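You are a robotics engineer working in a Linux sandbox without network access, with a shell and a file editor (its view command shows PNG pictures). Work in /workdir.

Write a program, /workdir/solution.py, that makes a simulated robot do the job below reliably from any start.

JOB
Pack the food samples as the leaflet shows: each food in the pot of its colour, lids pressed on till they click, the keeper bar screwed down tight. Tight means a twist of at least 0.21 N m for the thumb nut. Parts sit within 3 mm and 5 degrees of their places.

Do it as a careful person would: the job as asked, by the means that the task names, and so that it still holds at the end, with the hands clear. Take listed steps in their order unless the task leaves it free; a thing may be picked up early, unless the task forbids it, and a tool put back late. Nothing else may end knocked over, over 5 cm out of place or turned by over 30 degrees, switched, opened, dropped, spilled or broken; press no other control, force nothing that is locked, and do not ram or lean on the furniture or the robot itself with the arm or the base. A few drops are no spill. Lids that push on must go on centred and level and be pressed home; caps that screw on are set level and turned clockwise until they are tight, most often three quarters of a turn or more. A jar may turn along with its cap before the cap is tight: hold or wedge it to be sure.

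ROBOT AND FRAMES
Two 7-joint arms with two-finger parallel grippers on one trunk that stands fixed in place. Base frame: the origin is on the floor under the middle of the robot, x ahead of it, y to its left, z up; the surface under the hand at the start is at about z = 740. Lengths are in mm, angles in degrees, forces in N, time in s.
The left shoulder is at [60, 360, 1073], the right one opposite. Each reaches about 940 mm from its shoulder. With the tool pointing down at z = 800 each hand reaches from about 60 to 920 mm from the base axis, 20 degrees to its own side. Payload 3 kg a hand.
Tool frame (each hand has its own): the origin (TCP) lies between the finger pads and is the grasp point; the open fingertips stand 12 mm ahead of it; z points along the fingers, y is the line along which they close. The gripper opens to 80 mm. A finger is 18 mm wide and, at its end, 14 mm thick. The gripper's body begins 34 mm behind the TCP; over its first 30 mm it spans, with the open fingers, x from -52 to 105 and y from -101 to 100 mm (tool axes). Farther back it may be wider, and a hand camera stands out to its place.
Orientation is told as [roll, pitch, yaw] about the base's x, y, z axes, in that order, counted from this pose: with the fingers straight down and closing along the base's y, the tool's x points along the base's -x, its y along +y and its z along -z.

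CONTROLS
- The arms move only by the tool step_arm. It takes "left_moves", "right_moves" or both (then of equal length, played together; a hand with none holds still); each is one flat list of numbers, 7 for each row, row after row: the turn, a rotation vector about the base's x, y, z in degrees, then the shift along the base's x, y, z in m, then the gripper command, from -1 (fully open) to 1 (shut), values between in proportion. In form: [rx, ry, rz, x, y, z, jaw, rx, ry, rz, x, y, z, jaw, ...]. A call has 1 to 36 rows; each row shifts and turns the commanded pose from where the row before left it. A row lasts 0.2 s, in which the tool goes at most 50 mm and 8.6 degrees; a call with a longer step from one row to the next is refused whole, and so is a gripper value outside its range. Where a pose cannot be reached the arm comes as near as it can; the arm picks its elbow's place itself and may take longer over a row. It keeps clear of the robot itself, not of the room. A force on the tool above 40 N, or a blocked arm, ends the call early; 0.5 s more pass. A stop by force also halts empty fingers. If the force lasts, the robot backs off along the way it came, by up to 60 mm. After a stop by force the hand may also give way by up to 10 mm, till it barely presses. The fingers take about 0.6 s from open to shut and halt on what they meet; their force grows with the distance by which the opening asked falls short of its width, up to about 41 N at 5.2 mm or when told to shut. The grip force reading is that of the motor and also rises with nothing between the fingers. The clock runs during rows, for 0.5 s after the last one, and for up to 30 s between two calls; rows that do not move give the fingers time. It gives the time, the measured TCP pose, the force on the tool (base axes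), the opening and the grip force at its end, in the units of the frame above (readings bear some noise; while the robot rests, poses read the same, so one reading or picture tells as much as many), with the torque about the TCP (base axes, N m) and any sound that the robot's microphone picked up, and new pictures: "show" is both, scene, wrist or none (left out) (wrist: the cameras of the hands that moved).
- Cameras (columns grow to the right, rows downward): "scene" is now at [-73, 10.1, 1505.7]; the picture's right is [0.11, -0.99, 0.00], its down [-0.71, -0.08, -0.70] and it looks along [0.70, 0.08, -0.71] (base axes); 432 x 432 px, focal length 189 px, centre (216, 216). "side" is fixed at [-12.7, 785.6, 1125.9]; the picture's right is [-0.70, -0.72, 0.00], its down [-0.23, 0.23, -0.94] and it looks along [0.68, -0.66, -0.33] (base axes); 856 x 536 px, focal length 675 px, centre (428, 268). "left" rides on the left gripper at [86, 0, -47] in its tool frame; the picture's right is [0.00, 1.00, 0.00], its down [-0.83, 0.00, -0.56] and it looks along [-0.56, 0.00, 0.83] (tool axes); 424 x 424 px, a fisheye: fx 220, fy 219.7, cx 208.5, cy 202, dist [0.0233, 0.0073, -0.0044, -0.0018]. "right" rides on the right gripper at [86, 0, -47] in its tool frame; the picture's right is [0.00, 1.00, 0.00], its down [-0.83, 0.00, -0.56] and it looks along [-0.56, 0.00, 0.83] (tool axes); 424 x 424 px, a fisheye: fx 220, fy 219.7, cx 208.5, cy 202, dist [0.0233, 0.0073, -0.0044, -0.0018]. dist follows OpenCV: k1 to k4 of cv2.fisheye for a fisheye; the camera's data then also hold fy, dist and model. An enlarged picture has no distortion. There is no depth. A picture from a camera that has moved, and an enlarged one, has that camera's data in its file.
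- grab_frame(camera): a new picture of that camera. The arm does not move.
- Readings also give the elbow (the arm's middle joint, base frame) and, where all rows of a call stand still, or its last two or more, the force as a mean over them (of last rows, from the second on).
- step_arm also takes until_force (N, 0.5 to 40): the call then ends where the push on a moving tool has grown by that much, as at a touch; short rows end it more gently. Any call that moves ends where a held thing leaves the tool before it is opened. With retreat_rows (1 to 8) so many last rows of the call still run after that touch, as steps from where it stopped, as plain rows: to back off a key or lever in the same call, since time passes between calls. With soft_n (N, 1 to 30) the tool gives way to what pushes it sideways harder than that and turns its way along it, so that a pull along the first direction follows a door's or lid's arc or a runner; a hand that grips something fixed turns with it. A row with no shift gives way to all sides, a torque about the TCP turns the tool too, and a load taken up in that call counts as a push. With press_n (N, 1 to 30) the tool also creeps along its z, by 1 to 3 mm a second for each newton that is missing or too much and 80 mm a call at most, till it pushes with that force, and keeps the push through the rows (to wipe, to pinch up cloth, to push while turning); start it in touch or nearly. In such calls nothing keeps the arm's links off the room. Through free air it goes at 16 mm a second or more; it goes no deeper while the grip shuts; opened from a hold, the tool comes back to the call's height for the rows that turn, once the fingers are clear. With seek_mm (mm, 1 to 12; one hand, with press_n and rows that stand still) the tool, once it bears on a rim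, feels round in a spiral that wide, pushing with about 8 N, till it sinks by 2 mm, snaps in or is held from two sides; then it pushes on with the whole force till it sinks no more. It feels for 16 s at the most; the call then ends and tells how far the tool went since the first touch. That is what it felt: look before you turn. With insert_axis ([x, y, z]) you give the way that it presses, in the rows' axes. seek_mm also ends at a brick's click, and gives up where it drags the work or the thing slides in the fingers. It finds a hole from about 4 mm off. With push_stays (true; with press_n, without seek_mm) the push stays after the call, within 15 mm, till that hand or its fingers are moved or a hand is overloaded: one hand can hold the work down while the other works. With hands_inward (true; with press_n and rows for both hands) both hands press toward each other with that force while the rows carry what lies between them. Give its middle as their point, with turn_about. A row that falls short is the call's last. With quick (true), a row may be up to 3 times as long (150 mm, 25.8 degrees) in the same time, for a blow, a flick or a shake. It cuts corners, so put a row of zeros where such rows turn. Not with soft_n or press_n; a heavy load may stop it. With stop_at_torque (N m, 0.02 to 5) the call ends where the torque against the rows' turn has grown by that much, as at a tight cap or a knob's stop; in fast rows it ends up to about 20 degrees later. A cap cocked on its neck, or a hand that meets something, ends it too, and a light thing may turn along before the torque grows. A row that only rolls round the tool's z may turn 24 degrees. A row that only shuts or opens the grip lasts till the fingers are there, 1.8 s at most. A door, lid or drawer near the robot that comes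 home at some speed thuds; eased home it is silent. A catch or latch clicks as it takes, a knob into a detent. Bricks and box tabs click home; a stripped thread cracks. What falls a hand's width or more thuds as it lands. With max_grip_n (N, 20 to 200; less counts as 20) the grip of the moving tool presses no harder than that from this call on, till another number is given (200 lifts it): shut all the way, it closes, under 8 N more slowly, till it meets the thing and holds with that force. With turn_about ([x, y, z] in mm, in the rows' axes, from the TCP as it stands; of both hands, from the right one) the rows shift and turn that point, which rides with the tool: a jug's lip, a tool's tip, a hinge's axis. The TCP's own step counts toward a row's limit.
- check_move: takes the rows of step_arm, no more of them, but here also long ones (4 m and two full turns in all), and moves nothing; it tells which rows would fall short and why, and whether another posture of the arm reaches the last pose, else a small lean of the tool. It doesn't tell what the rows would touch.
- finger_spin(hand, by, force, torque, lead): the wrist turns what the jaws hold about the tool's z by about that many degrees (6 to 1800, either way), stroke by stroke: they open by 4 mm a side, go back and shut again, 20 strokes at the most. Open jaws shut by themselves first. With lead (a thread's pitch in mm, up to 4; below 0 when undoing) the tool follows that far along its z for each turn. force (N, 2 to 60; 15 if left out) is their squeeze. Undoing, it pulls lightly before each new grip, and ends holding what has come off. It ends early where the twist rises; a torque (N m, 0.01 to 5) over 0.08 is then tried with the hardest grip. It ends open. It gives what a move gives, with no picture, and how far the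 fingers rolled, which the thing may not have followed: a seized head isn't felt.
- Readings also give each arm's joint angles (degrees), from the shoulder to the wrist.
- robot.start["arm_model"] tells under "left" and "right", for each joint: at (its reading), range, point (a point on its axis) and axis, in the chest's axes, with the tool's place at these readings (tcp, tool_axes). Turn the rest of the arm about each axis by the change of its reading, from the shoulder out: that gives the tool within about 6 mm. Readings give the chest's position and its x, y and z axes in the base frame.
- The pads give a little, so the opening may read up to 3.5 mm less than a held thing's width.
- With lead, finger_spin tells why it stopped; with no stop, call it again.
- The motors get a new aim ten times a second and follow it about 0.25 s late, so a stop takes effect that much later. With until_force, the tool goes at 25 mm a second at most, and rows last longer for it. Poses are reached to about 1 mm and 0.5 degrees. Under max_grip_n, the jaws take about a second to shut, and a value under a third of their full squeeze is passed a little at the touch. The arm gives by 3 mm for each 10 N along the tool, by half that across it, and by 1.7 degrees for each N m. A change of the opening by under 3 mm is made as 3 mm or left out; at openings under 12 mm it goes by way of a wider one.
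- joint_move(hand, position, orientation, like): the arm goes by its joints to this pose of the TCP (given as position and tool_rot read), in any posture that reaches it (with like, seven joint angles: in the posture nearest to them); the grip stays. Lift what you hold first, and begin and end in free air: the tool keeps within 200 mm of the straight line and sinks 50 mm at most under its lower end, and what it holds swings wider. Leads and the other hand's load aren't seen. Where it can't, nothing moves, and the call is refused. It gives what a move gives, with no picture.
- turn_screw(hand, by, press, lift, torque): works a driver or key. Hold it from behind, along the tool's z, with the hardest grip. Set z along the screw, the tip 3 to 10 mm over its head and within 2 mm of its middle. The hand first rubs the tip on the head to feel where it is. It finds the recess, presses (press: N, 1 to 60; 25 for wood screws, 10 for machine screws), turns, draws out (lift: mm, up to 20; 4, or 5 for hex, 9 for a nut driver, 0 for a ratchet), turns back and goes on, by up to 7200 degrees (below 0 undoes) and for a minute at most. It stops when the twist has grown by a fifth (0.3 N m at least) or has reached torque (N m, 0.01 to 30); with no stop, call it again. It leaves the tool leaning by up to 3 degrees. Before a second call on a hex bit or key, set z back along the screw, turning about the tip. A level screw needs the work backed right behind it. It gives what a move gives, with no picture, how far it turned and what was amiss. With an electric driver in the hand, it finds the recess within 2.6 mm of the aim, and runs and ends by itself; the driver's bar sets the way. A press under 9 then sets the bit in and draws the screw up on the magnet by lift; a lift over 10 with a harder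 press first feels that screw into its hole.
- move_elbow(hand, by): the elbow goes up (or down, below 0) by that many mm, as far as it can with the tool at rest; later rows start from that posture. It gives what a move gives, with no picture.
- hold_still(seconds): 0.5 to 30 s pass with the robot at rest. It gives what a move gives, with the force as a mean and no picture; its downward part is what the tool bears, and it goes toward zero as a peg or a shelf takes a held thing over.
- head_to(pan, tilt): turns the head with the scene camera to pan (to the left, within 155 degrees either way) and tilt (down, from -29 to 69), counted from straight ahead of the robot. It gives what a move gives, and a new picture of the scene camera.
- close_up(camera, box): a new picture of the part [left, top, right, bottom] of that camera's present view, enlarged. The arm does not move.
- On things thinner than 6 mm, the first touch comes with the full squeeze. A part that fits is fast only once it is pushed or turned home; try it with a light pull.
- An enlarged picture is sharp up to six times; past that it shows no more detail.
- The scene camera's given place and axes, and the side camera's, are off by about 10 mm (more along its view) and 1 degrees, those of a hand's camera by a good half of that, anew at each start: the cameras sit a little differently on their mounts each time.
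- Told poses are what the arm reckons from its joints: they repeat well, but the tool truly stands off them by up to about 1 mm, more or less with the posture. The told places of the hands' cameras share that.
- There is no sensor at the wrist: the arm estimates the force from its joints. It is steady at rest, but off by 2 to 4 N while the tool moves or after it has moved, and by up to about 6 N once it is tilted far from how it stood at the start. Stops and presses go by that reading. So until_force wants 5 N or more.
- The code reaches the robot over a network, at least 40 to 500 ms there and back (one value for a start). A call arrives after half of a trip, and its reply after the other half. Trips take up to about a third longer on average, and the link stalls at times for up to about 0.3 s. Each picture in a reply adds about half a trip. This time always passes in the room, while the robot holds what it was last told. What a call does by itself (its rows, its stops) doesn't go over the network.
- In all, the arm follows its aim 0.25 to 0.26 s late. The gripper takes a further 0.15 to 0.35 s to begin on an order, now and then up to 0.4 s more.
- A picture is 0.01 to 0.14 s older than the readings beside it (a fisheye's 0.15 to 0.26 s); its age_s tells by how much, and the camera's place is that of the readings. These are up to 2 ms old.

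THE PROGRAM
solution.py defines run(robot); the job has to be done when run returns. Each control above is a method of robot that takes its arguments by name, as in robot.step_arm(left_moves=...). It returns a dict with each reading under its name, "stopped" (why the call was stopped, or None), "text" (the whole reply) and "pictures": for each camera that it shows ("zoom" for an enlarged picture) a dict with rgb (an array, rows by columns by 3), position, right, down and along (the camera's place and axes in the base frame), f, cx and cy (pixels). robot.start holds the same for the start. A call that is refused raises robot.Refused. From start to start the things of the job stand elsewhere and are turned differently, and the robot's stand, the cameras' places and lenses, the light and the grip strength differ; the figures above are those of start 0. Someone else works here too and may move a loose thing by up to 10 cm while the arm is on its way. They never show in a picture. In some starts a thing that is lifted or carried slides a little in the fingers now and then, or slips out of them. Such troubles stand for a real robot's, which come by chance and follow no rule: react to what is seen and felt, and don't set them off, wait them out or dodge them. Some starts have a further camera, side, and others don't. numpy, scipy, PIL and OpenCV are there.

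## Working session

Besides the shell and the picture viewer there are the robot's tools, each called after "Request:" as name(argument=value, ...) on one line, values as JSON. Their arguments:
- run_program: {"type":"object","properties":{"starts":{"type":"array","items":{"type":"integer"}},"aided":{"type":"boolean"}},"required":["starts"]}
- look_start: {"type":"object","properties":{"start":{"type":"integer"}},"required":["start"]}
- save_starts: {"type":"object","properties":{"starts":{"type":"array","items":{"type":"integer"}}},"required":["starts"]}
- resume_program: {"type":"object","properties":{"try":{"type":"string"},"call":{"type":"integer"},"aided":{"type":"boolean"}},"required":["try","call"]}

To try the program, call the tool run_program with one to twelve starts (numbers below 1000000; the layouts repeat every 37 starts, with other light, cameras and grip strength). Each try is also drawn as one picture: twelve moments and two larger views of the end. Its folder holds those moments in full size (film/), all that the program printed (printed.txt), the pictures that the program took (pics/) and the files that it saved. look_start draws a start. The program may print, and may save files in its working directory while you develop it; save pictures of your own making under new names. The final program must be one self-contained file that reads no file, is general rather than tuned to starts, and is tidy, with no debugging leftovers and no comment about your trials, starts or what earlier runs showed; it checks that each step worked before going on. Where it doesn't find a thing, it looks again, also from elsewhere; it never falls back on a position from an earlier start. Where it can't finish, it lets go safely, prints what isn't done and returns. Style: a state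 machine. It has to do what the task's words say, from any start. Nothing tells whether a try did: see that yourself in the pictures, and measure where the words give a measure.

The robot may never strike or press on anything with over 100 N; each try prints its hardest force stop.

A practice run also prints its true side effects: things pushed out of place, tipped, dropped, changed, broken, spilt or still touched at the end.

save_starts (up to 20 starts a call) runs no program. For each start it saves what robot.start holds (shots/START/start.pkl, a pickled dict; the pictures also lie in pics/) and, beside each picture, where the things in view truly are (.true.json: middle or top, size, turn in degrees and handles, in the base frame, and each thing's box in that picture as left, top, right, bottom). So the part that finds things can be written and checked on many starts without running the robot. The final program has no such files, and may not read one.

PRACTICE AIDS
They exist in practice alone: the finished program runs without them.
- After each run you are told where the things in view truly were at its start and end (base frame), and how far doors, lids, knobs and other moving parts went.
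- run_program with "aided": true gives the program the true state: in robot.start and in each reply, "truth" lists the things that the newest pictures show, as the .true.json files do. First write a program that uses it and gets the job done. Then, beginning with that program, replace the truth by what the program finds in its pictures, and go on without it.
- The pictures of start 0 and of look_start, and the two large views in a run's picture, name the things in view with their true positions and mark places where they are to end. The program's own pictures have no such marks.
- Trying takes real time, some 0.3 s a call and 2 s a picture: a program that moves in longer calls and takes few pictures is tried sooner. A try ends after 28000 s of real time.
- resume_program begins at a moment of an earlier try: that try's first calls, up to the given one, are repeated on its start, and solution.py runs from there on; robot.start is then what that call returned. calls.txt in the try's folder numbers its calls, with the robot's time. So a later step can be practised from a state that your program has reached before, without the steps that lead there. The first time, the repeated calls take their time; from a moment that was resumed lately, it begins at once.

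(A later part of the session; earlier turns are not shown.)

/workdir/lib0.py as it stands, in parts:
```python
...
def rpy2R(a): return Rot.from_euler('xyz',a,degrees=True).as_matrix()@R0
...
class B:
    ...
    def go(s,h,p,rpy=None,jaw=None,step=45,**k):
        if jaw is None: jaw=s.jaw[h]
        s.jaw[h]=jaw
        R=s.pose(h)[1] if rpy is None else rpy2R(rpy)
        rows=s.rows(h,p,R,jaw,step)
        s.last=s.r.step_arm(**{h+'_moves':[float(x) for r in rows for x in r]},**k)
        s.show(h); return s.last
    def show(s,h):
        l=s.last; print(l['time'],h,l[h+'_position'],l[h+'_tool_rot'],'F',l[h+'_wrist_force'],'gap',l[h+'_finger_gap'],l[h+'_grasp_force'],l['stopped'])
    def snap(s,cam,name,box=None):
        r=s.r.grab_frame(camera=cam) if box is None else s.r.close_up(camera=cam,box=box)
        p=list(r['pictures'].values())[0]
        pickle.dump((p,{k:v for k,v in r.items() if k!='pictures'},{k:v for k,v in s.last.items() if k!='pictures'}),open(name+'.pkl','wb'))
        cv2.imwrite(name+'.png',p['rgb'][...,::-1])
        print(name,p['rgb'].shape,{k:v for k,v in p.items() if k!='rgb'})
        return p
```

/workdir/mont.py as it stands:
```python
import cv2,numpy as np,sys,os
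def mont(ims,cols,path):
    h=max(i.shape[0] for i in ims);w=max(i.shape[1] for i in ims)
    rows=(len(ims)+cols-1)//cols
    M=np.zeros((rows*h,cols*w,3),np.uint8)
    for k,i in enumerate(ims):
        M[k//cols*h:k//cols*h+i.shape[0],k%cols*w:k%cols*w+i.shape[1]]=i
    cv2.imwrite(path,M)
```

Request:
run_program(starts=[0], aided=true)

```text
start 0: the program ran to its end; ended at 20 s after 25 calls; force stops 0; side effects: none; picture: runs/003_start0/film.png
truly, at the start (base frame, mm): sample carrier middle [675.0, 7.0, 782.0], turned -89.0 degrees; white sample pot middle [735.0, 320.0, 762.0], turned -91.0 degrees; rice ball middle [517.0, -347.0, 756.0], turned -81.0 degrees; brown sample pot middle [652.0, 252.0, 762.0], turned -66.0 degrees; chicken bite middle [592.0, -281.0, 755.0], turned -67.0 degrees; orange sample pot middle [766.0, 449.0, 762.0], turned -122.0 degrees; carrot round middle [529.0, -203.0, 755.0], turned -95.0 degrees; yellow sample pot middle [750.0, 193.0, 762.0], turned 139.0 degrees; small corn round middle [523.0, -275.0, 754.0], turned -88.0 degrees; green sample pot middle [563.0, 433.0, 762.0], turned -75.0 degrees; chayote cube middle [598.0, -209.0, 755.0], turned -74.0 degrees; red sample pot middle [672.0, 392.0, 762.0], turned -73.0 degrees; watermelon cube middle [587.0, -353.0, 755.0], turned -60.0 degrees; keeper bar middle [714.0, -291.0, 757.0], turned -79.0 degrees; pot lid middle [467.0, 489.0, 747.0], turned 43.0 degrees; pot lid middle [533.0, 349.0, 747.0], turned -71.0 degrees
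truly, at the end (base frame, mm): sample carrier middle [675.0, 7.0, 782.0], turned -89.0 degrees; white sample pot middle [735.0, 320.0, 762.0], turned -91.0 degrees; rice ball middle [517.0, -347.0, 756.0], turned -81.0 degrees; brown sample pot middle [652.0, 252.0, 762.0], turned -66.0 degrees; chicken bite middle [592.0, -281.0, 755.0], turned -67.0 degrees; orange sample pot middle [766.0, 449.0, 762.0], turned -122.0 degrees; carrot round middle [529.0, -203.0, 755.0], turned -95.0 degrees; yellow sample pot middle [750.0, 193.0, 762.0], turned 139.0 degrees; small corn round middle [523.0, -275.0, 754.0], turned -88.0 degrees; green sample pot middle [563.0, 433.0, 762.0], turned -75.0 degrees; chayote cube middle [598.0, -209.0, 755.0], turned -74.0 degrees; red sample pot middle [672.0, 392.0, 762.0], turned -73.0 degrees; watermelon cube middle [587.0, -353.0, 755.0], turned -60.0 degrees; keeper bar middle [714.0, -291.0, 757.0], turned -79.0 degrees; pot lid middle [467.0, 489.0, 747.0], turned 43.0 degrees; pot lid middle [533.0, 349.0, 747.0], turned -71.0 degrees
.1, 432.8, 877.8]), 'right': array([-0.0027,  1.    , -0.0062]), 'down': array([0.8271, 0.0057, 0.5621]), 'along': array([ 0.5622, -0.0035, -0.8271]), 'f': 618.6, 'cx': 207.0, 'cy': 186.1, 'age_s': 0.247}
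13.4 left [532.3, 348.8, 830.4] [0.2, -0.1, 0.2] F [-1.3, -0.3, -2.1] gap 80.1 0.0 None
14.3 left [533.3, 348.8, 789.5] [0.1, 0.2, -0.1] F [-0.6, 1.1, -0.8] gap 80.1 0.0 None
l_lidz (424, 424, 3) {'position': array([448.1, 347.4, 838.3]), 'right': array([0.0025, 1.    , 0.0014]), 'down': array([ 0.8292, -0.0029,  0.559 ]), 'along': array([ 5.589e-01, -2.000e-04, -8.292e-01]), 'f': 618.6, 'cx': 207.0, 'cy': 186.1, 'age_s': 0.236}
16.4 left [533.8, 348.8, 899.7] [0.1, 0.0, -0.2] F [-0.5, 0.2, -0.5] gap 0.0 31.2 None
l_shut (424, 424, 3) {'position': array([448.6, 347.4, 948. ]), 'right': array([0.0028, 1.    , 0.0018]), 'down': array([ 0.8273, -0.0033,  0.5618]), 'along': array([ 5.618e-01, -1.000e-04, -8.273e-01]), 'f': 220.0, 'cx': 208.5, 'cy': 202.0, 'fy': 219.7, 'dist': array([ 0.0233,  0.0073, -0.0044, -0.0018]), 'model': 'fisheye', 'age_s': 0.257}
18.1 right [559.5, -279.1, 860.3] [-0.1, 0.0, -0.1] F [-1.6, -0.6, 0.1] gap 80.1 0.1 None
r_tray (424, 424, 3) {'position': array([ 475.5, -280.1,  907.7]), 'right': array([ 6.0e-04,  1.0e+00, -1.1e-03]), 'down': array([8.275e-01, 1.000e-04, 5.614e-01]), 'along': array([ 0.5614, -0.0013, -0.8275]), 'f': 220.0, 'cx': 208.5, 'cy': 202.0, 'fy': 219.7, 'dist': array([ 0.0233,  0.0073, -0.0044, -0.0018]), 'model': 'fisheye', 'age_s': 0.191}
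r_trayz (424, 424, 3) {'position': array([ 475.3, -280.3,  907.5]), 'right': array([ 3.e-04,  1.e+00, -7.e-04]), 'down': array([8.274e-01, 1.000e-04, 5.615e-01]), 'along': array([ 5.615e-01, -8.000e-04, -8.274e-01]), 'f': 313.8, 'cx': 208.4, 'cy': 216.1, 'age_s': 0.177}
19.7 right [714.5, -291.7, 860.2] [0.0, 0.2, 0.0] F [-1.3, -0.4, -0.4] gap 80.1 0.0 None
r_bar (424, 424, 3) {'position': array([ 630.1, -292.8,  907.6]), 'right': array([ 9.e-04,  1.e+00, -3.e-04]), 'down': array([ 8.288e-01, -6.000e-04,  5.596e-01]), 'along': array([ 5.596e-01, -8.000e-04, -8.288e-01]), 'f': 220.0, 'cx': 208.5, 'cy': 202.0, 'fy': 219.7, 'dist': array([ 0.0233,  0.0073, -0.0044, -0.0018]), 'model': 'fisheye', 'age_s': 0.186}
r_barz (424, 424, 3) {'position': array([ 630.2, -293.2,  906.9]), 'right': array([ 7.e-04,  1.e+00, -2.e-04]), 'down': array([ 8.281e-01, -5.000e-04,  5.605e-01]), 'along': array([ 5.605e-01, -5.000e-04, -8.281e-01]), 'f': 208.9, 'cx': 208.7, 'cy': 235.9, 'age_s': 0.183}
```

```bash
cd /workdir; ls -R runs/003_start0 | head -90; cut -c1-400 runs/003_start0/printed.txt | head -60; cat runs/003_start0/calls.txt | cut -c1-200
```

```text
runs/003_start0:
calls.txt
film
film.png
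l_car.pkl
l_car.png
l_carz.pkl
l_carz.png
l_leaf.pkl
l_leaf.png
l_leafz.pkl
l_leafz.png
l_lidz.pkl
l_lidz.png
l_pot.pkl
l_pot.png
l_pots.pkl
l_pots.png
l_potz.pkl
l_potz.png
l_shut.pkl
l_shut.png
pics
printed.txt
r_bar.pkl
r_bar.png
r_barz.pkl
r_barz.png
r_tray.pkl
r_tray.png
r_trayz.pkl
r_trayz.png
sc_leaf.pkl
sc_leaf.png
solution.py

runs/003_start0/film:
00_0s.png
01_0s.png
02_5s.png
03_5s.png
04_5s.png
05_11s.png
06_11s.png
07_16s.png
08_16s.png
09_16s.png
10_20s.png
11_20s.png

runs/003_start0/pics:
000_left.json
000_left.png
000_right.json
000_right.png
000_scene.json
000_scene.png
000_side.json
000_side.png
002_zoom.json
002_zoom.png
003_zoom.json
003_zoom.png
006_left.json
006_left.png
007_zoom.json
007_zoom.png
009_left.json
009_left.png
010_zoom.json
010_zoom.png
013_left.json
013_left.png
015_left.json
015_left.png
016_zoom.json
016_zoom.png
019_zoom.json
019_zoom.png
022_left.json
022_left.png
024_right.json
024_right.png
025_zoom.json
025_zoom.png
027_right.json
027_right.png
028_zoom.json
028_zoom.png
[{'name': 'sample carrier', 'centre': [675.0, 7.0, 782.0], 'size': [250.0, 188.0, 84.0], 'yaw': -89.0, 'tilt': 0, 'foot_top_z': [740.0, 824.0]}, {'name': 'white sample pot', 'centre': [735.0, 320.0, 762.0], 'size': [50.0, 50.0, 45.0], 'yaw': -91.0, 'tilt': 0, 'foot_top_z': [740.0, 785.0]}, {'name': 'rice ball', 'centre': [517.0, -347.0, 756.0], 'size': [30.0, 29.0, 25.0], 'yaw': -81.0, 'tilt': 0, 
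2.5 left [501.1, 399.4, 1030.0] [0.0, -0.1, 0.0] F [-0.9, -0.5, -1.7] gap 80.1 0.1 None
time: 2.5
left_position: [501.1, 399.4, 1030.0]
left_tool_rot: [0.0, -0.1, 0.0]
left_wrist_force: [-0.9, -0.5, -1.7]
left_torque: [-0.13, -0.13, -0.1]
left_finger_gap: 80.1
left_grasp_force: 0.1
left_joint angles: [0.8, -15.2, -5.7, 141.7, -1.9, 53.4, -3.7]
left_elbow: [56.1, 368.1, 1399.1]
right_position: [555.3, -364.2, 1058.7]
right_tool_rot: [0.0, 0.0, 0.0]
right_wrist_force: [-0.2, -0.8, 0.4]
right_torque: [0.06, -0.02, 0.06]
right_finger_gap: 80.1
right_grasp_force: 0.1
right_joint angles: [-1.1, -8.1, 0.6, 129.8, 0.1, 58.3, -0.5]
right_elbow: [96.8, -360.2, 1396.9]
left joints allow a turn about the tool's z of: [250.0, -130.0]
chest position: [0.0, 0.1, 1073.0]
chest axes: [[1.0, 0.0, 0.0001], [0.0, 1.0, 0.0], [-0.0001, 0.0, 1.0]]
head pan, tilt: [6.3, 45.4]
4.80 times; it has an f, cx and cy of its own dict_keys(['stopped', 'text', '4.80 times; it has an f, cx and cy of its own', 'truth', 'pictures'])
sc_leaf (432, 432, 3) {'position': array([ -72.9,   10.1, 1505.7]), 'right': array([ 0.1104, -0.9939,  0.    ]), 'down': array([-0.708 , -0.0786, -0.7018]), 'along': array([ 0.6975,  0.0775, -0.7124]), 'f': 1019.5, 'cx': 86.4, 'cy': 450.9, 'age_s': 0.04}
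5.5 left [699.3, -0.2, 999.6] [0.2, -29.7, -0.3] F [-1.2, 1.0, -0.3] gap 80.1 0.1 None
l_leaf (424, 424, 3) {'position': array([601.5,  -1.2, 999.6]), 'right': array([0.0036, 1.    , 0.0035]), 'down': array([ 0.4398, -0.0047,  0.8981]), 'along': array([ 0.8981, -0.0016, -0.4399]), 'f': 220.0, 'cx': 208.5, 'cy': 202.0, 'fy': 219.7, 'dist': array([ 0.0233,  0.0073, -0.0044, -0.0018]), 'model': 'fisheye', 'age_s': 0.237}
l_leafz (424, 424, 3) {'position': array([602.2,  -1.4, 999.8]), 'right': array([0.003 , 1.    , 0.0028]), 'down': array([ 0.4387, -0.0038,  0.8986]), 'along': array([ 0.8986, -0.0015, -0.4387]), 'f': 400.6, 'cx': 208.1, 'cy': 192.4, 'age_s': 0.256}
7.8 left [699.5, 8.2, 921.2] [0.0, -0.2, 0.4] F [-0.7, 0.7, -1.6] gap 80.1 0.1 None
l_car (424, 424, 3) {'position': array([614. ,   6.3, 969.4]), 'right': array([-6.8e-03,  1.0e+00,  8.0e-04]), 'down': array([0.8252, 0.0053, 0.5649]), 'along': array([ 0.5649,  0.0045, -0.8252]), 'f': 220.0, 'cx': 208.5, 'cy': 202.0, 'fy': 219.7, 'dist': array([ 0.0233,  0.0073, -0.0044, -0.0018]), 'model': 'fisheye', 'age_s': 0.256}
l_carz (424, 424, 3) {'position': array([614. ,   6.3, 969.4]), 'right': array([-6.9e-03,  1.0e+00,  8.0e-04]), 'down': array([0.8251, 0.0053, 0.565 ]), 'along': array([ 0.565 ,  0.0045, -0.8251]), 'f': 316.1, 'cx': 208.3, 'cy': 322.1, 'age_s': 0.233}
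10.7 left [560.1, 350.0, 899.6] [0.1, -0.1, -0.2] F [0.0, 0.5, -1.5] gap 80.1 0.1 None
l_pots (424, 424, 3) {'position': array([474.8, 348.5, 947.9]), 'right': array([0.0045, 1.    , 0.0014]), 'down': array([ 0.8258, -0.0046,  0.564 ]), 'along': array([ 0.564 , -0.0013, -0.8258]), 'f': 220.0, 'cx': 208.5, 'cy': 202.0, 'fy': 219.7, 'dist': array([ 0.0233,  0.0073, -0.0044, -0.0018]), 'model': 'fisheye', 'age_s': 0.231}
12.0 left [563.5, 433.9, 829.5] [-0.4, 0.0, 0.1] F [-1.6, 0.2, -0.1] gap 80.1 0.0 None
l_pot (424, 424, 3) {'position': array([478.2, 432.9, 877.8]), 'right': array([-0.0021,  1.    , -0.0068]), 'down': array([0.8272, 0.0056, 0.5619]), 'along': array([ 0.5619, -0.0044, -0.8272]), 'f': 220.0, 'cx': 208.5, 'cy': 202.0, 'fy': 219.7, 'dist': array([ 0.0233,  0.0073, -0.0044, -0.0018]), 'model': 'fisheye', 'age_s': 0.227}
l_potz (424, 424, 3) {'position': array([478.1, 432.8, 877.8]), 'right': array([-0.0027,  1.    , -0.0062]), 'down': array([0.8271, 0.0057, 0.5621]), 'along': array([ 0.5622, -0.0035, -0.8271]), 'f': 618.6, 'cx': 207.0, 'cy': 186.1, 'age_s': 0.247}
13.4 left [532.3, 348.8, 830.4] [0.2, -0.1, 0.2] F [-1.3, -0.3, -2.1] gap 80.1 0.0 None
14.3 left [533.3, 348.8, 789.5] [0.1, 0.2, -0.1] F [-0.6, 1.1, -0.8] gap 80.1 0.0 None
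l_lidz (424, 424, 3) {'position': array([448.1, 347.4, 838.3]), 'right': array([0.0025, 1.    , 0.0014]), 'down': array([ 0.8292, -0.0029,  0.559 ]), 'along': array([ 5.589e-01, -2.000e-04, -8.292e-01]), 'f': 618.6, 'cx': 207.0, 'cy': 186.1, 'age_s': 0.236}
16.4 left [533.8, 348.8, 899.7] [0.1, 0.0, -0.2] F [-0.5, 0.2, -0.5] gap 0.0 31.2 None
l_shut (424, 424, 3) {'position': array([448.6, 347.4, 948. ]), 'right': array([0.0028, 1.    , 0.0018]), 'down': array([ 0.8273, -0.0033,  0.5618]), 'along': array([ 5.618e-01, -1.000e-04, -8.273e-01]), 'f': 220.0, 'cx': 208.5, 'cy': 202.0, 'fy': 219.7, 'dist': array([ 0.0233,  0.0073, -0.0044, -0.0018]), 'model': 'fisheye', 'age_s': 0.257}
18.1 right [559.5, -279.1, 860.3] [-0.1, 0.0, -0.1] F [-1.6, -0.6, 0.1] gap 80.1 0.1 None
r_tray (424, 424, 3) {'position': array([ 475.5, -280.1,  907.7]), 'right': array([ 6.0e-04,  1.0e+00, -1.1e-03]), 'down': array([8.275e-01, 1.000e-04, 5.614e-01]), 'along': array([ 0.5614, -0.0013, -0.8275]), 'f': 220.0, 'cx': 208.5, 'cy': 202.0, 'fy': 219.7, 'dist': array([ 0.0233,  0.0073, -0.0044, -0.0018]), 'model': 'fisheye', 'age_s': 0.191}
r_trayz (424, 424, 3) {'position': array([ 475.3, -280.3,  907.5]), 'right': array([ 3.e-04,  1.e+00, -7.e-04]), 'down': array([8.274e-01, 1.000e-04, 5.615e-01]), 'along': array([ 5.615e-01, -8.000e-04, -8.274e-01]), 'f': 313.8, 'cx': 208.4, 'cy': 216.1, 'age_s': 0.177}
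19.7 right [714.5, -291.7, 860.2] [0.0, 0.2, 0.0] F [-1.3, -0.4, -0.4] gap 80.1 0.0 None
r_bar (424, 424, 3) {'position': array([ 630.1, -292.8,  907.6]), 'right': array([ 9.e-04,  1.e+00, -3.e-04]), 'down': array([ 8.288e-01, -6.000e-04,  5.596e-01]), 'along': array([ 5.596e-01, -8.000e-04, -8.288e-01]), 'f': 220.0, 'cx': 208.5, 'cy': 202.0, 'fy': 219.7, 'dist': array([ 0.0233,  0.0073, -0.0044, -0.0018]), 'model': 'fisheye', 'age_s': 0.186}
r_barz (424, 424, 3) {'position': array([ 630.2, -293.2,  906.9]), 'right': array([ 7.e-04,  1.e+00, -2.e-04]), 'down': array([ 8.281e-01, -5.000e-04,  5.605e-01]), 'along': array([ 5.605e-01, -5.000e-04, -8.281e-01]), 'f': 208.9, 'cx': 208.7, 'cy': 235.9, 'age_s': 0.183}
1 2.5 s step_arm
2 2.6 s close_up
3 2.7 s close_up
4 5.5 s step_arm
5 5.5 s grab_frame
6 5.7 s close_up
7 7.8 s step_arm
8 7.9 s grab_frame
9 8.0 s close_up
10 10.7 s step_arm
11 10.8 s grab_frame
12 12.0 s step_arm
13 12.1 s grab_frame
14 12.2 s close_up
15 13.4 s step_arm
16 14.3 s step_arm
17 14.4 s close_up
18 16.4 s step_arm
19 16.5 s grab_frame
20 18.1 s step_arm
21 18.2 s grab_frame
22 18.3 s close_up
23 19.7 s step_arm
24 19.8 s grab_frame
25 19.9 s close_up
```

View /workdir/runs/003_start0/film.png

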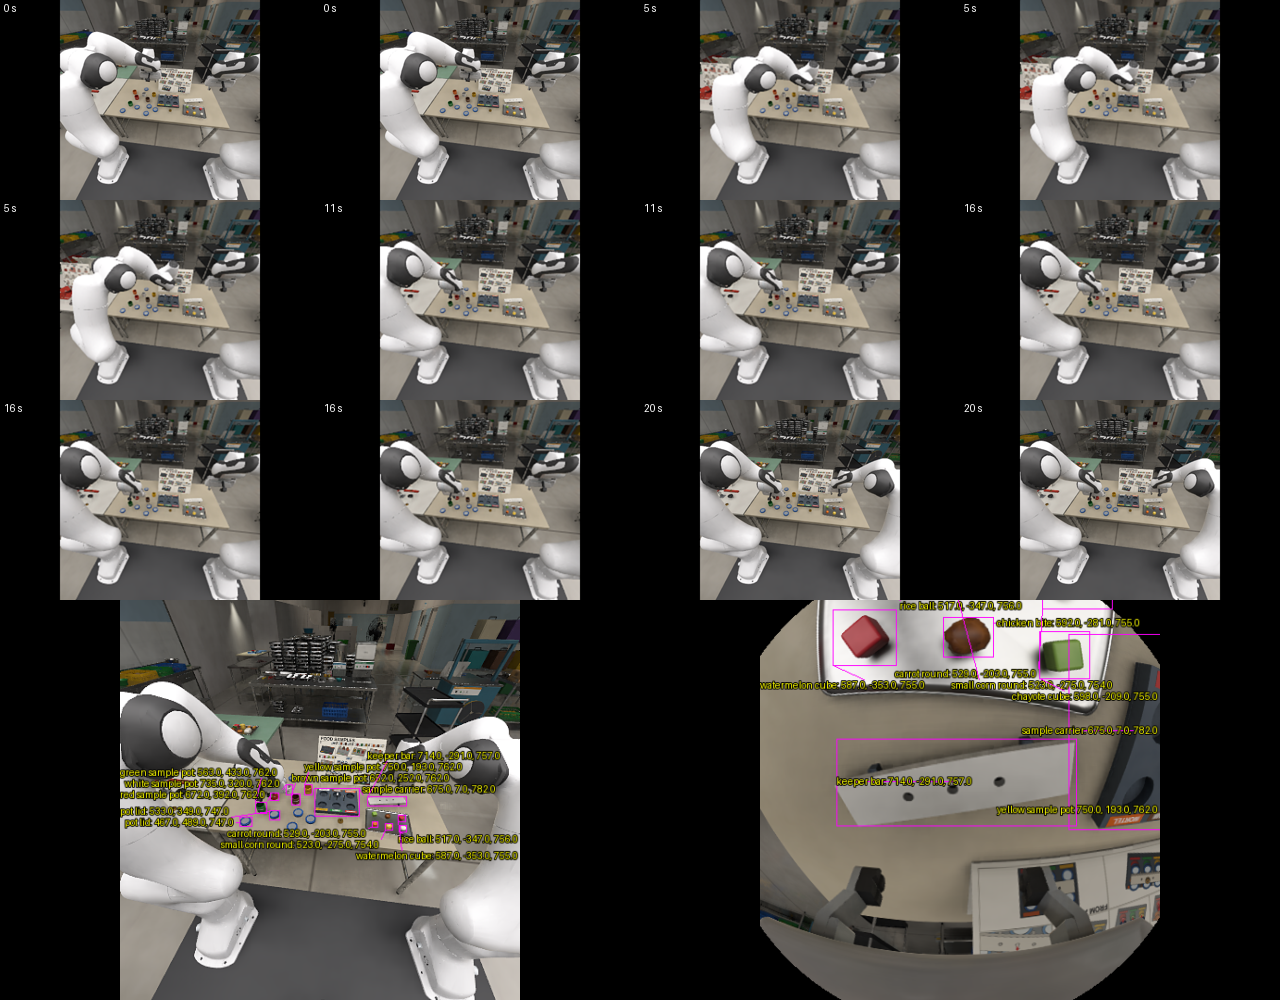

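```bash
cd /workdir; python3 -c "
from mont import *
d='runs/003_start0/'
ims=[cv2.resize(cv2.imread(d+n+'.png'),(636,636),interpolation=cv2.INTER_CUBIC) for n in ['sc_leaf','l_leaf','l_leafz','l_car','l_carz','l_pots']]
mont(ims,3,'v.png')
ims=[cv2.resize(cv2.imread(d+n+'.png'),(530,530),interpolation=cv2.INTER_CUBIC) for n in ['l_pot','l_potz','l_lidz','l_shut','r_tray','r_trayz','r_bar','r_barz']]
mont(ims,4,'v2.png')
"
```

```text
(no output)
```

View /workdir/v.png

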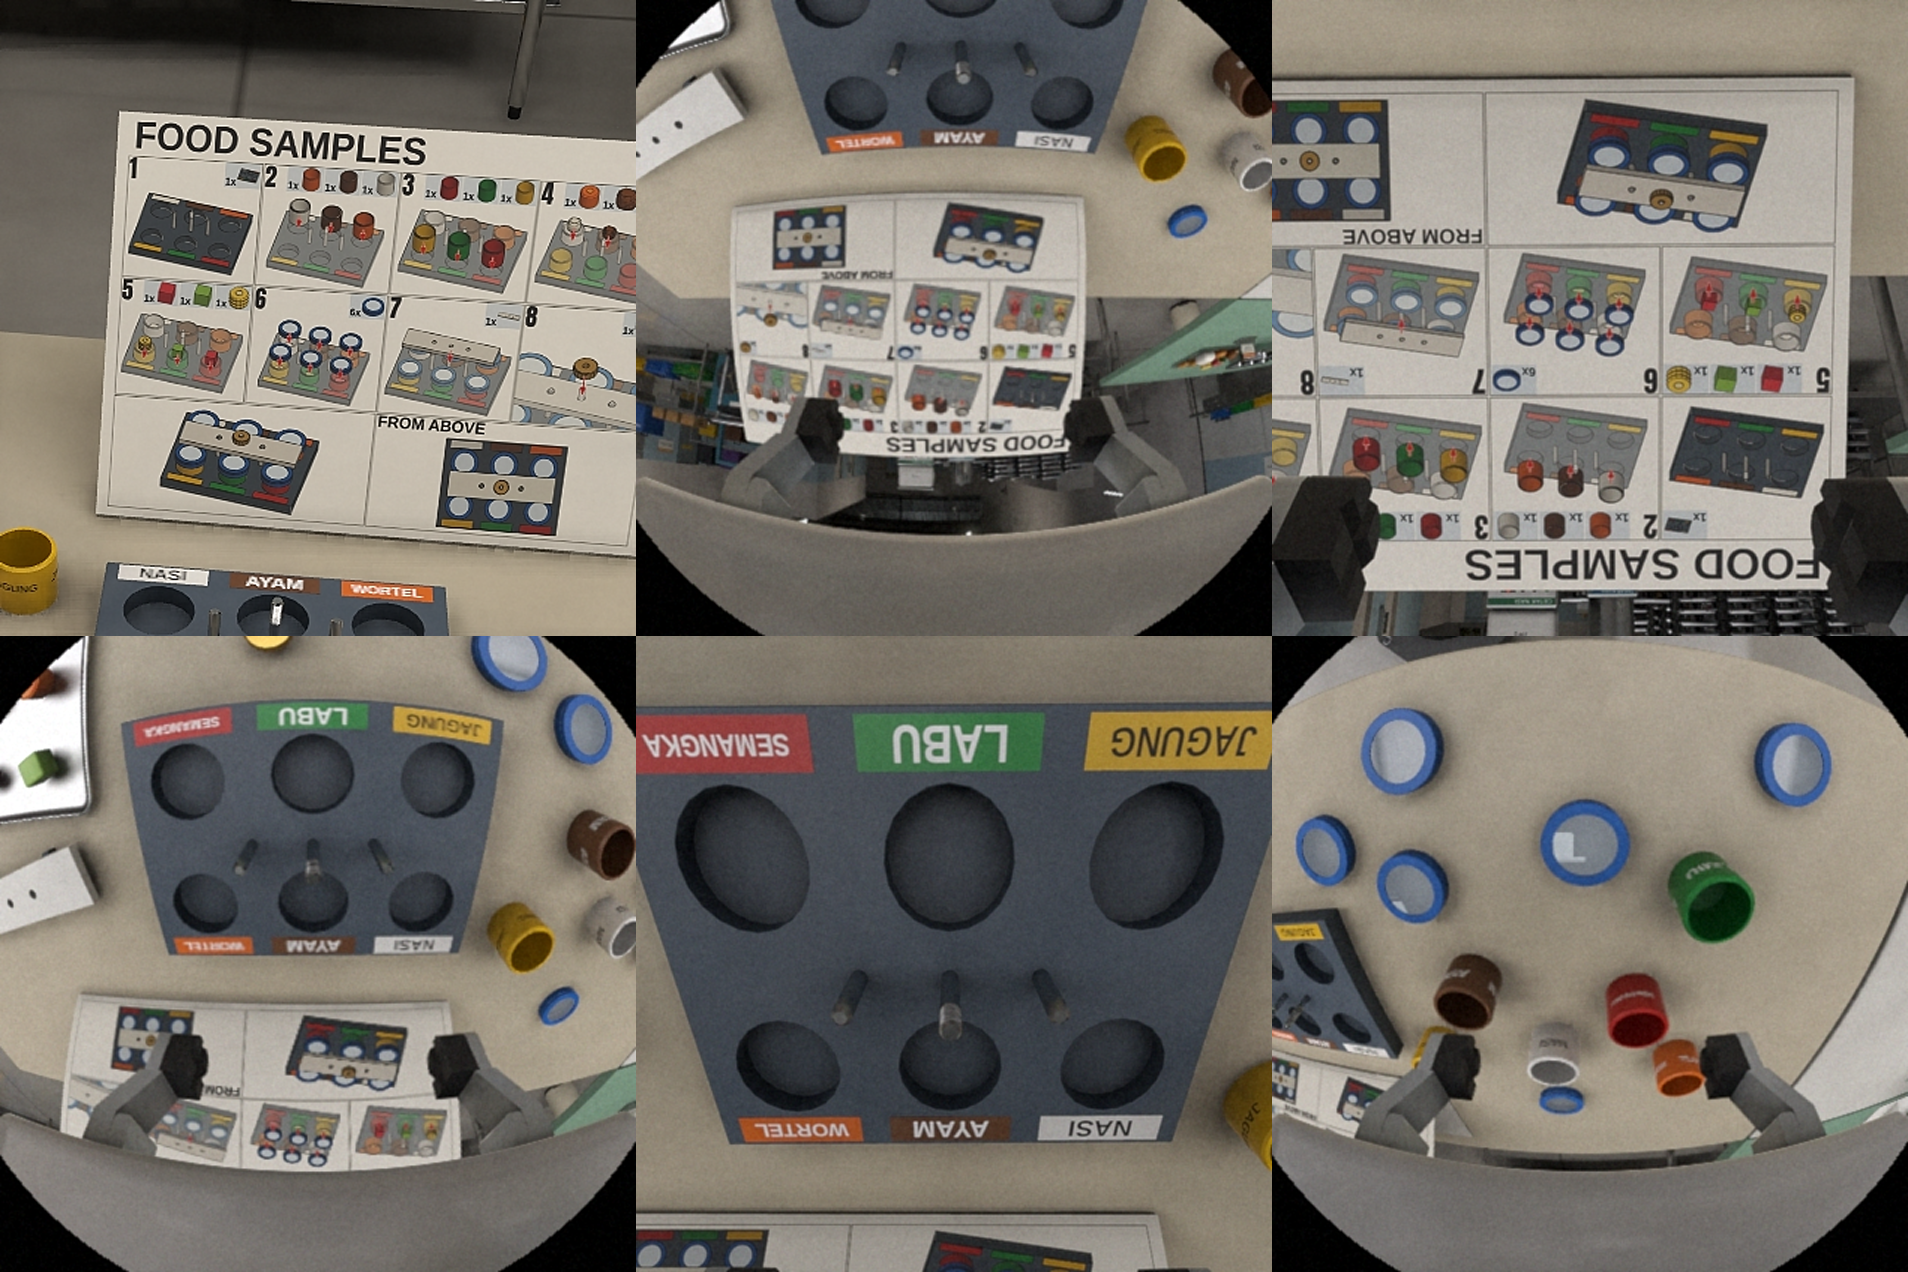

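View /workdir/v2.png

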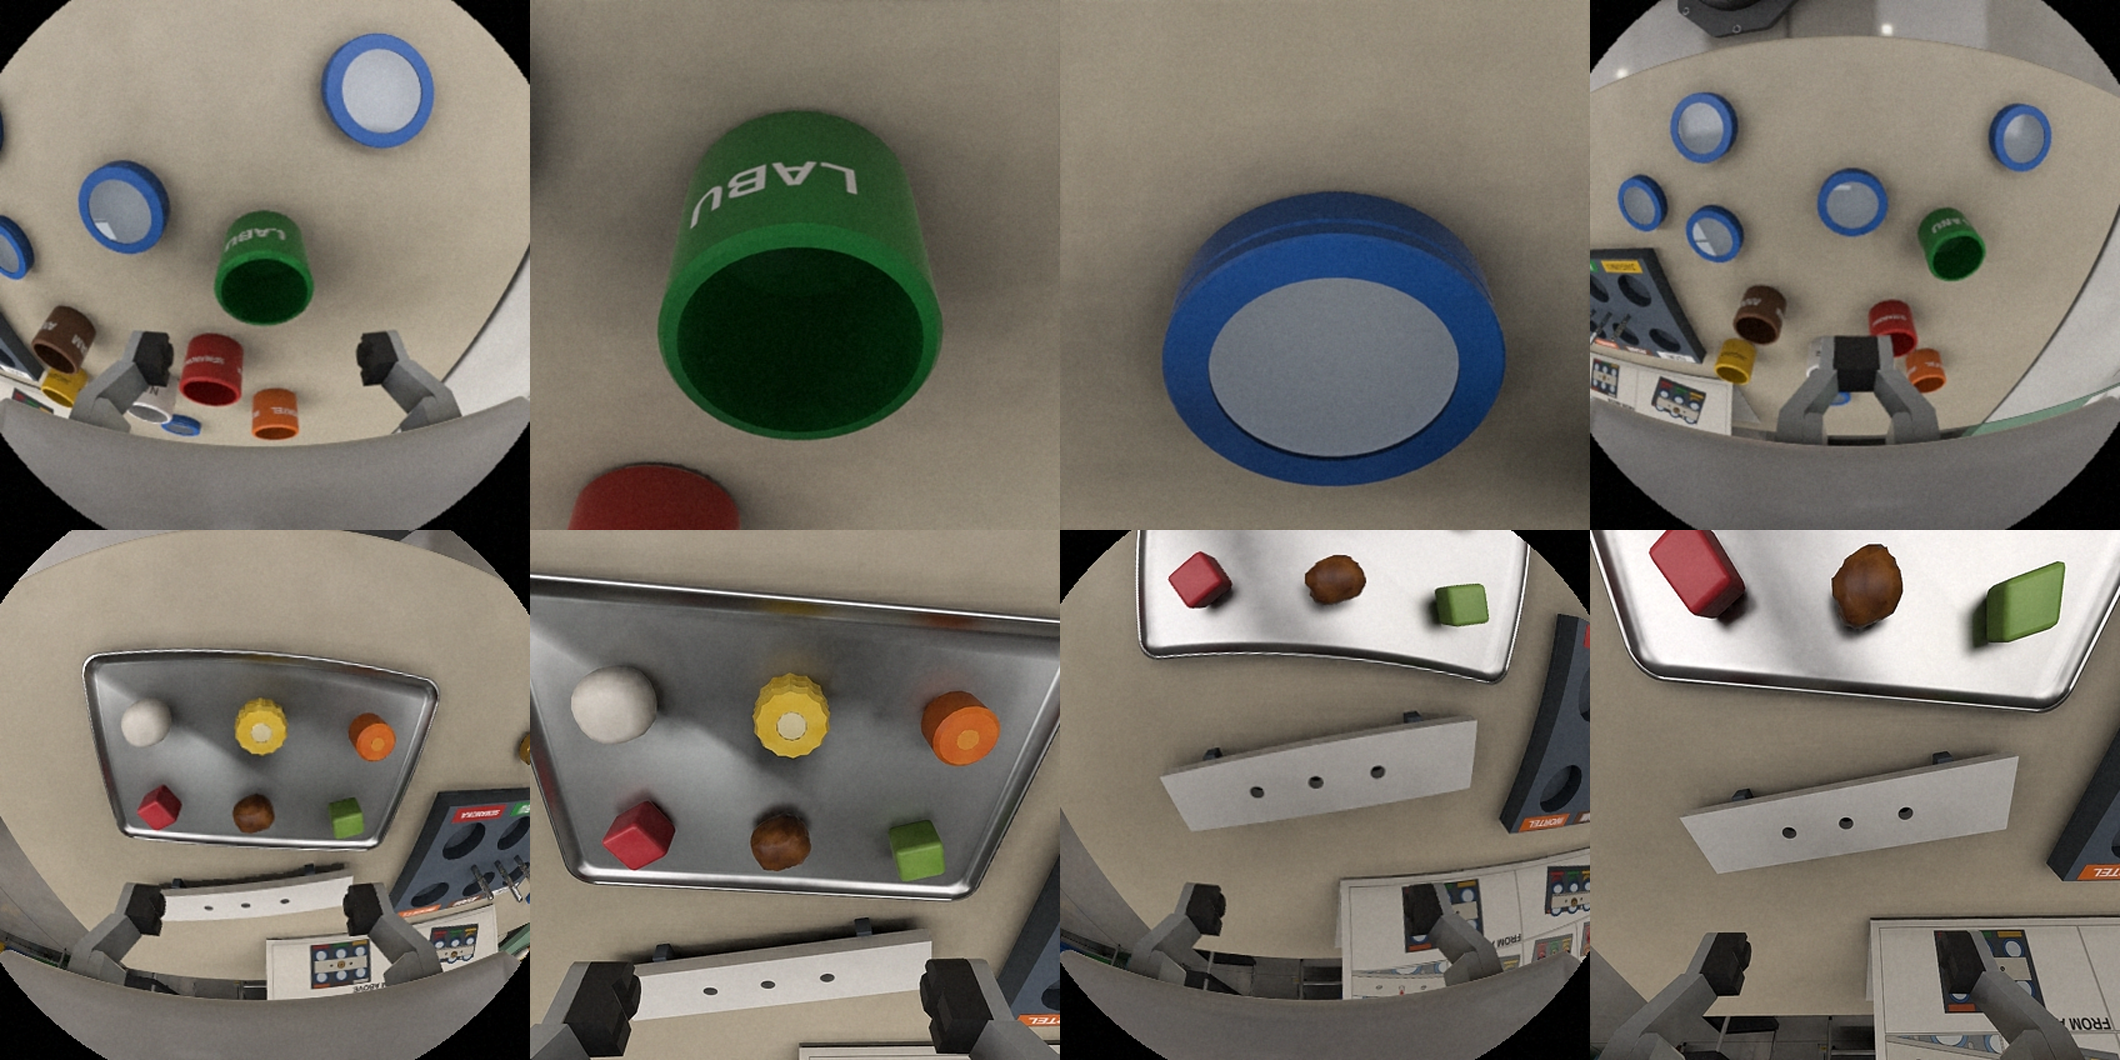

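```bash
cd /workdir; cat lib0.py > solution.py; cat >> solution.py <<'E'
def run(robot):
    b=B(robot)
    b.go('left',[500,400,1030],[0,0,0])
    b.snap('scene','sc_leaf',[222,150,294,222])
    b.snap('scene','sc_all',[120,160,330,290])
    C=np.array([675,7,760.])
    for h in ('left','right'):
        sg=1 if h=='left' else -1
        k=0
        for yaw,pitch,roll,dist,off in [(0,0,0,150,0),(0,0,0,110,30),(0,25,0,150,-70),(-45*sg,10,0,150,-20),(-90*sg,0,0,150,0),(-90*sg,25,0,140,-70),(45*sg,0,0,150,0),(80*sg,0,0,150,0),(0,0,20,150,0),(0,0,-20,150,0)]:
            R=rpy2R([roll,pitch,yaw])
            p=C-R[:,2]*dist+R[:,0]*(-40+off*0)
            if pitch>20: p=C+[0,0,dist]+R[:,0]*np.array([1,1,0])*(-80)
            if p[0]>740: p[0]=740
            b.go(h,p,[roll,pitch,yaw])
            b.last=robot.hold_still(seconds=0.5)
            b.snap(h,f'{h}_c{k}');
            if k<2: b.snap(h,f'{h}_cz{k}',[70,40,350,320])
            k+=1
        b.go(h,[600,300*sg,1000],[0,0,0])
    # fine moves
    for d in [0,0,0.3,0.3,0.3,0.3,-0.3,-0.3,1,1,-1,-1,0,0]:
        b.last=robot.step_arm(left_moves=[0,0,0,d/1000,0,0,-1]); print(d,end=' '); b.show('left')
    b.go('left',[530,-30,880],[0,0,0])
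    b.snap('left','nut0')
E
```

```text
(no output)
```

Request:
run_program(starts=[0])

```text
start 0: the program ran to its end; ended at 90 s after 85 calls; force stops 0; side effects: none; picture: runs/004_start0/film.png
truly, at the start (base frame, mm): sample carrier middle [675.0, 7.0, 782.0], turned -89.0 degrees; white sample pot middle [735.0, 320.0, 762.0], turned -91.0 degrees; rice ball middle [517.0, -347.0, 756.0], turned -81.0 degrees; brown sample pot middle [652.0, 252.0, 762.0], turned -66.0 degrees; chicken bite middle [592.0, -281.0, 755.0], turned -67.0 degrees; orange sample pot middle [766.0, 449.0, 762.0], turned -122.0 degrees; carrot round middle [529.0, -203.0, 755.0], turned -95.0 degrees; yellow sample pot middle [750.0, 193.0, 762.0], turned 139.0 degrees; small corn round middle [523.0, -275.0, 754.0], turned -88.0 degrees; green sample pot middle [563.0, 433.0, 762.0], turned -75.0 degrees; chayote cube middle [598.0, -209.0, 755.0], turned -74.0 degrees; red sample pot middle [672.0, 392.0, 762.0], turned -73.0 degrees; watermelon cube middle [587.0, -353.0, 755.0], turned -60.0 degrees; keeper bar middle [714.0, -291.0, 757.0], turned -79.0 degrees; pot lid middle [467.0, 489.0, 747.0], turned 43.0 degrees; pot lid middle [533.0, 349.0, 747.0], turned -71.0 degrees
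truly, at the end (base frame, mm): sample carrier middle [675.0, 7.0, 782.0], turned -89.0 degrees; white sample pot middle [735.0, 320.0, 762.0], turned -91.0 degrees; rice ball middle [517.0, -347.0, 756.0], turned -81.0 degrees; brown sample pot middle [652.0, 252.0, 762.0], turned -66.0 degrees; chicken bite middle [592.0, -281.0, 755.0], turned -67.0 degrees; orange sample pot middle [766.0, 449.0, 762.0], turned -122.0 degrees; carrot round middle [529.0, -203.0, 755.0], turned -95.0 degrees; yellow sample pot middle [750.0, 193.0, 762.0], turned 139.0 degrees; small corn round middle [523.0, -275.0, 754.0], turned -88.0 degrees; green sample pot middle [563.0, 433.0, 762.0], turned -75.0 degrees; chayote cube middle [598.0, -209.0, 755.0], turned -74.0 degrees; red sample pot middle [672.0, 392.0, 762.0], turned -73.0 degrees; watermelon cube middle [587.0, -353.0, 755.0], turned -60.0 degrees; keeper bar middle [714.0, -291.0, 757.0], turned -79.0 degrees; pot lid middle [467.0, 489.0, 747.0], turned 43.0 degrees; pot lid middle [533.0, 349.0, 747.0], turned -71.0 degrees
'right': array([7.000e-04, 9.408e-01, 3.388e-01]), 'down': array([ 0.8245, -0.1923,  0.5321]), 'along': array([ 0.5657,  0.279 , -0.776 ]), 'f': 220.0, 'cx': 208.5, 'cy': 202.0, 'fy': 219.7, 'dist': array([ 0.0233,  0.0073, -0.0044, -0.0018]), 'model': 'fisheye', 'age_s': 0.182}
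71.1 right [714.1, 49.2, 900.8] [-16.6, 0.0, 0.2] F [-2.3, 3.4, -1.2] gap 80.1 0.1 None
right_c9 (424, 424, 3) {'position': array([629.7,  61.2, 947. ]), 'right': array([-0.0033,  0.9582, -0.2862]), 'down': array([0.8266, 0.1637, 0.5384]), 'along': array([ 0.5628, -0.2348, -0.7926]), 'f': 220.0, 'cx': 208.5, 'cy': 202.0, 'fy': 219.7, 'dist': array([ 0.0233,  0.0073, -0.0044, -0.0018]), 'model': 'fisheye', 'age_s': 0.183}
75.5 right [600.2, -300.7, 1000.0] [0.4, 0.0, 0.1] F [-1.1, -0.7, 0.6] gap 80.1 0.0 None
0 77.0 left [600.3, 300.2, 1000.1] [0.0, -0.2, 0.4] F [-0.5, 0.5, -2.5] gap 80.1 0.2 None
0 77.8 left [600.3, 300.2, 1000.2] [0.0, -0.2, 0.4] F [-0.6, 0.5, -2.5] gap 80.1 0.0 None
0.3 78.6 left [600.3, 300.2, 1000.1] [0.0, -0.2, 0.4] F [-0.5, 0.5, -2.5] gap 80.1 0.1 None
0.3 79.3 left [600.3, 300.1, 1000.1] [0.0, -0.2, 0.4] F [-0.5, 0.5, -2.5] gap 80.1 0.0 None
0.3 80.1 left [600.3, 300.2, 1000.1] [0.0, -0.2, 0.4] F [-0.5, 0.5, -2.6] gap 80.1 0.1 None
0.3 80.9 left [601.3, 300.4, 999.9] [0.0, -0.2, 0.4] F [-1.5, 0.2, -1.3] gap 80.1 0.0 None
-0.3 81.7 left [601.3, 300.4, 999.9] [0.0, -0.2, 0.4] F [-1.5, 0.2, -1.3] gap 80.1 0.0 None
-0.3 82.4 left [600.3, 300.2, 999.9] [0.0, -0.2, 0.4] F [-0.2, 1.1, 0.5] gap 80.1 0.0 None
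1 83.2 left [601.3, 300.3, 1000.0] [0.0, -0.2, 0.4] F [-1.5, 1.5, -0.1] gap 80.1 0.0 None
1 84.0 left [602.2, 299.4, 1000.1] [0.0, -0.2, 0.4] F [-1.1, 1.5, -0.4] gap 80.1 0.0 None
-1 84.8 left [601.7, 300.1, 999.9] [0.0, -0.2, 0.4] F [0.2, -0.3, -0.8] gap 80.1 0.1 None
-1 85.5 left [600.5, 299.5, 999.8] [0.0, -0.2, 0.4] F [0.4, -0.3, -0.7] gap 80.1 0.1 None
0 86.3 left [600.6, 299.6, 999.8] [0.0, -0.2, 0.4] F [0.4, -0.3, -0.8] gap 80.1 0.0 None
0 87.1 left [600.6, 299.6, 999.8] [0.0, -0.2, 0.4] F [0.4, -0.3, -0.8] gap 80.1 0.1 None
89.4 left [529.7, -30.1, 880.3] [0.1, -0.1, 0.1] F [-0.4, 1.6, -0.6] gap 80.1 0.1 None
nut0 (424, 424, 3) {'position': array([444.1, -31.9, 928.5]), 'right': array([4.e-04, 1.e+00, 5.e-04]), 'down': array([ 8.263e-01, -6.000e-04,  5.633e-01]), 'along': array([ 5.633e-01,  2.000e-04, -8.263e-01]), 'f': 220.0, 'cx': 208.5, 'cy': 202.0, 'fy': 219.7, 'dist': array([ 0.0233,  0.0073, -0.0044, -0.0018]), 'model': 'fisheye', 'age_s': 0.248}
```

```bash
cd /workdir; grep -v "'position'" runs/004_start0/printed.txt | head -26; python3 -c "
from mont import *
d='runs/004_start0/'
ims=[cv2.imread(d+n+'.png') for n in ['sc_leaf','sc_all','nut0']+['left_c%d'%k for k in range(10)]+['right_c4','right_c7']]
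mont(ims,5,'v.png')
"
```

```text
1.8 left [499.3, 400.5, 1029.6] [-0.2, -0.2, -0.1] F [-0.2, 0.3, -0.9] gap 80.1 0.0 None
4.8 left [715.3, 6.7, 911.3] [0.2, 0.3, 0.2] F [-1.1, 2.1, -0.5] gap 80.1 0.0 None
6.9 left [714.6, 6.9, 871.8] [0.1, 0.1, 0.1] F [-1.6, 1.0, 0.7] gap 80.1 0.2 None
9.4 left [729.2, 7.4, 893.4] [0.1, 14.5, 0.1] F [-0.6, 1.5, -0.6] gap 80.1 0.1 None
11.8 left [724.2, -11.6, 896.1] [-0.6, 12.2, -19.1] F [-2.0, 0.8, -0.2] gap 80.1 0.0 None
15.5 left [674.2, -32.7, 909.4] [0.0, 0.3, -89.9] F [-0.1, 0.5, -0.7] gap 80.1 0.1 None
18.2 left [674.8, -65.4, 900.5] [0.1, 24.6, -90.1] F [0.0, -0.1, -1.6] gap 80.1 0.1 None
23.6 left [703.6, 34.5, 911.0] [-0.3, -0.2, 45.1] F [-2.0, -0.1, 0.3] gap 80.1 0.2 None
26.4 left [681.5, 46.1, 909.6] [0.0, -0.1, 80.5] F [-2.0, 1.8, -1.1] gap 80.1 0.1 None
30.4 left [711.5, -39.1, 901.0] [19.0, -0.2, 3.4] F [-0.8, 0.6, -0.4] gap 80.1 0.0 None
33.5 left [715.3, 59.1, 901.1] [-19.8, -0.2, 0.0] F [-0.7, 2.0, 0.0] gap 80.1 0.0 None
37.6 left [600.2, 299.2, 999.8] [0.0, -0.2, 0.4] F [-0.3, 0.9, -0.5] gap 80.1 0.1 None
40.9 right [714.6, 5.8, 910.4] [0.0, 0.0, 0.0] F [-0.5, -0.2, 0.3] gap 80.1 0.1 None
43.7 right [714.8, 8.2, 870.5] [0.0, 0.0, 0.0] F [-1.3, 0.1, 1.0] gap 80.1 0.0 None
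47.0 right [727.8, 7.0, 890.8] [0.1, 13.3, 0.0] F [-2.2, 1.1, 1.2] gap 80.1 0.1 None
49.0 right [726.2, 10.4, 892.0] [0.2, 13.0, 3.7] F [-1.4, 1.7, 0.0] gap 80.1 0.1 None
53.1 right [674.3, 46.2, 910.4] [0.1, 0.1, 90.2] F [-1.0, 2.3, 0.7] gap 80.1 0.2 None
56.0 right [675.2, 77.0, 900.5] [-0.1, 22.3, 89.9] F [-1.0, 2.0, 1.7] gap 80.1 0.0 None
61.1 right [702.6, -21.5, 909.3] [-0.2, 0.3, -45.1] F [-2.6, 0.4, -1.7] gap 80.1 0.1 None
64.0 right [681.5, -32.7, 910.5] [0.1, -0.1, -80.1] F [-1.5, 0.8, 1.2] gap 80.1 0.1 None
68.0 right [714.4, -43.8, 901.9] [19.8, -0.3, 0.2] F [-1.1, 1.7, -0.5] gap 80.1 0.1 None
71.1 right [714.1, 49.2, 900.8] [-16.6, 0.0, 0.2] F [-2.3, 3.4, -1.2] gap 80.1 0.1 None
75.5 right [600.2, -300.7, 1000.0] [0.4, 0.0, 0.1] F [-1.1, -0.7, 0.6] gap 80.1 0.0 None
0 77.0 left [600.3, 300.2, 1000.1] [0.0, -0.2, 0.4] F [-0.5, 0.5, -2.5] gap 80.1 0.2 None
0 77.8 left [600.3, 300.2, 1000.2] [0.0, -0.2, 0.4] F [-0.6, 0.5, -2.5] gap 80.1 0.0 None
0.3 78.6 left [600.3, 300.2, 1000.1] [0.0, -0.2, 0.4] F [-0.5, 0.5, -2.5] gap 80.1 0.1 None
```

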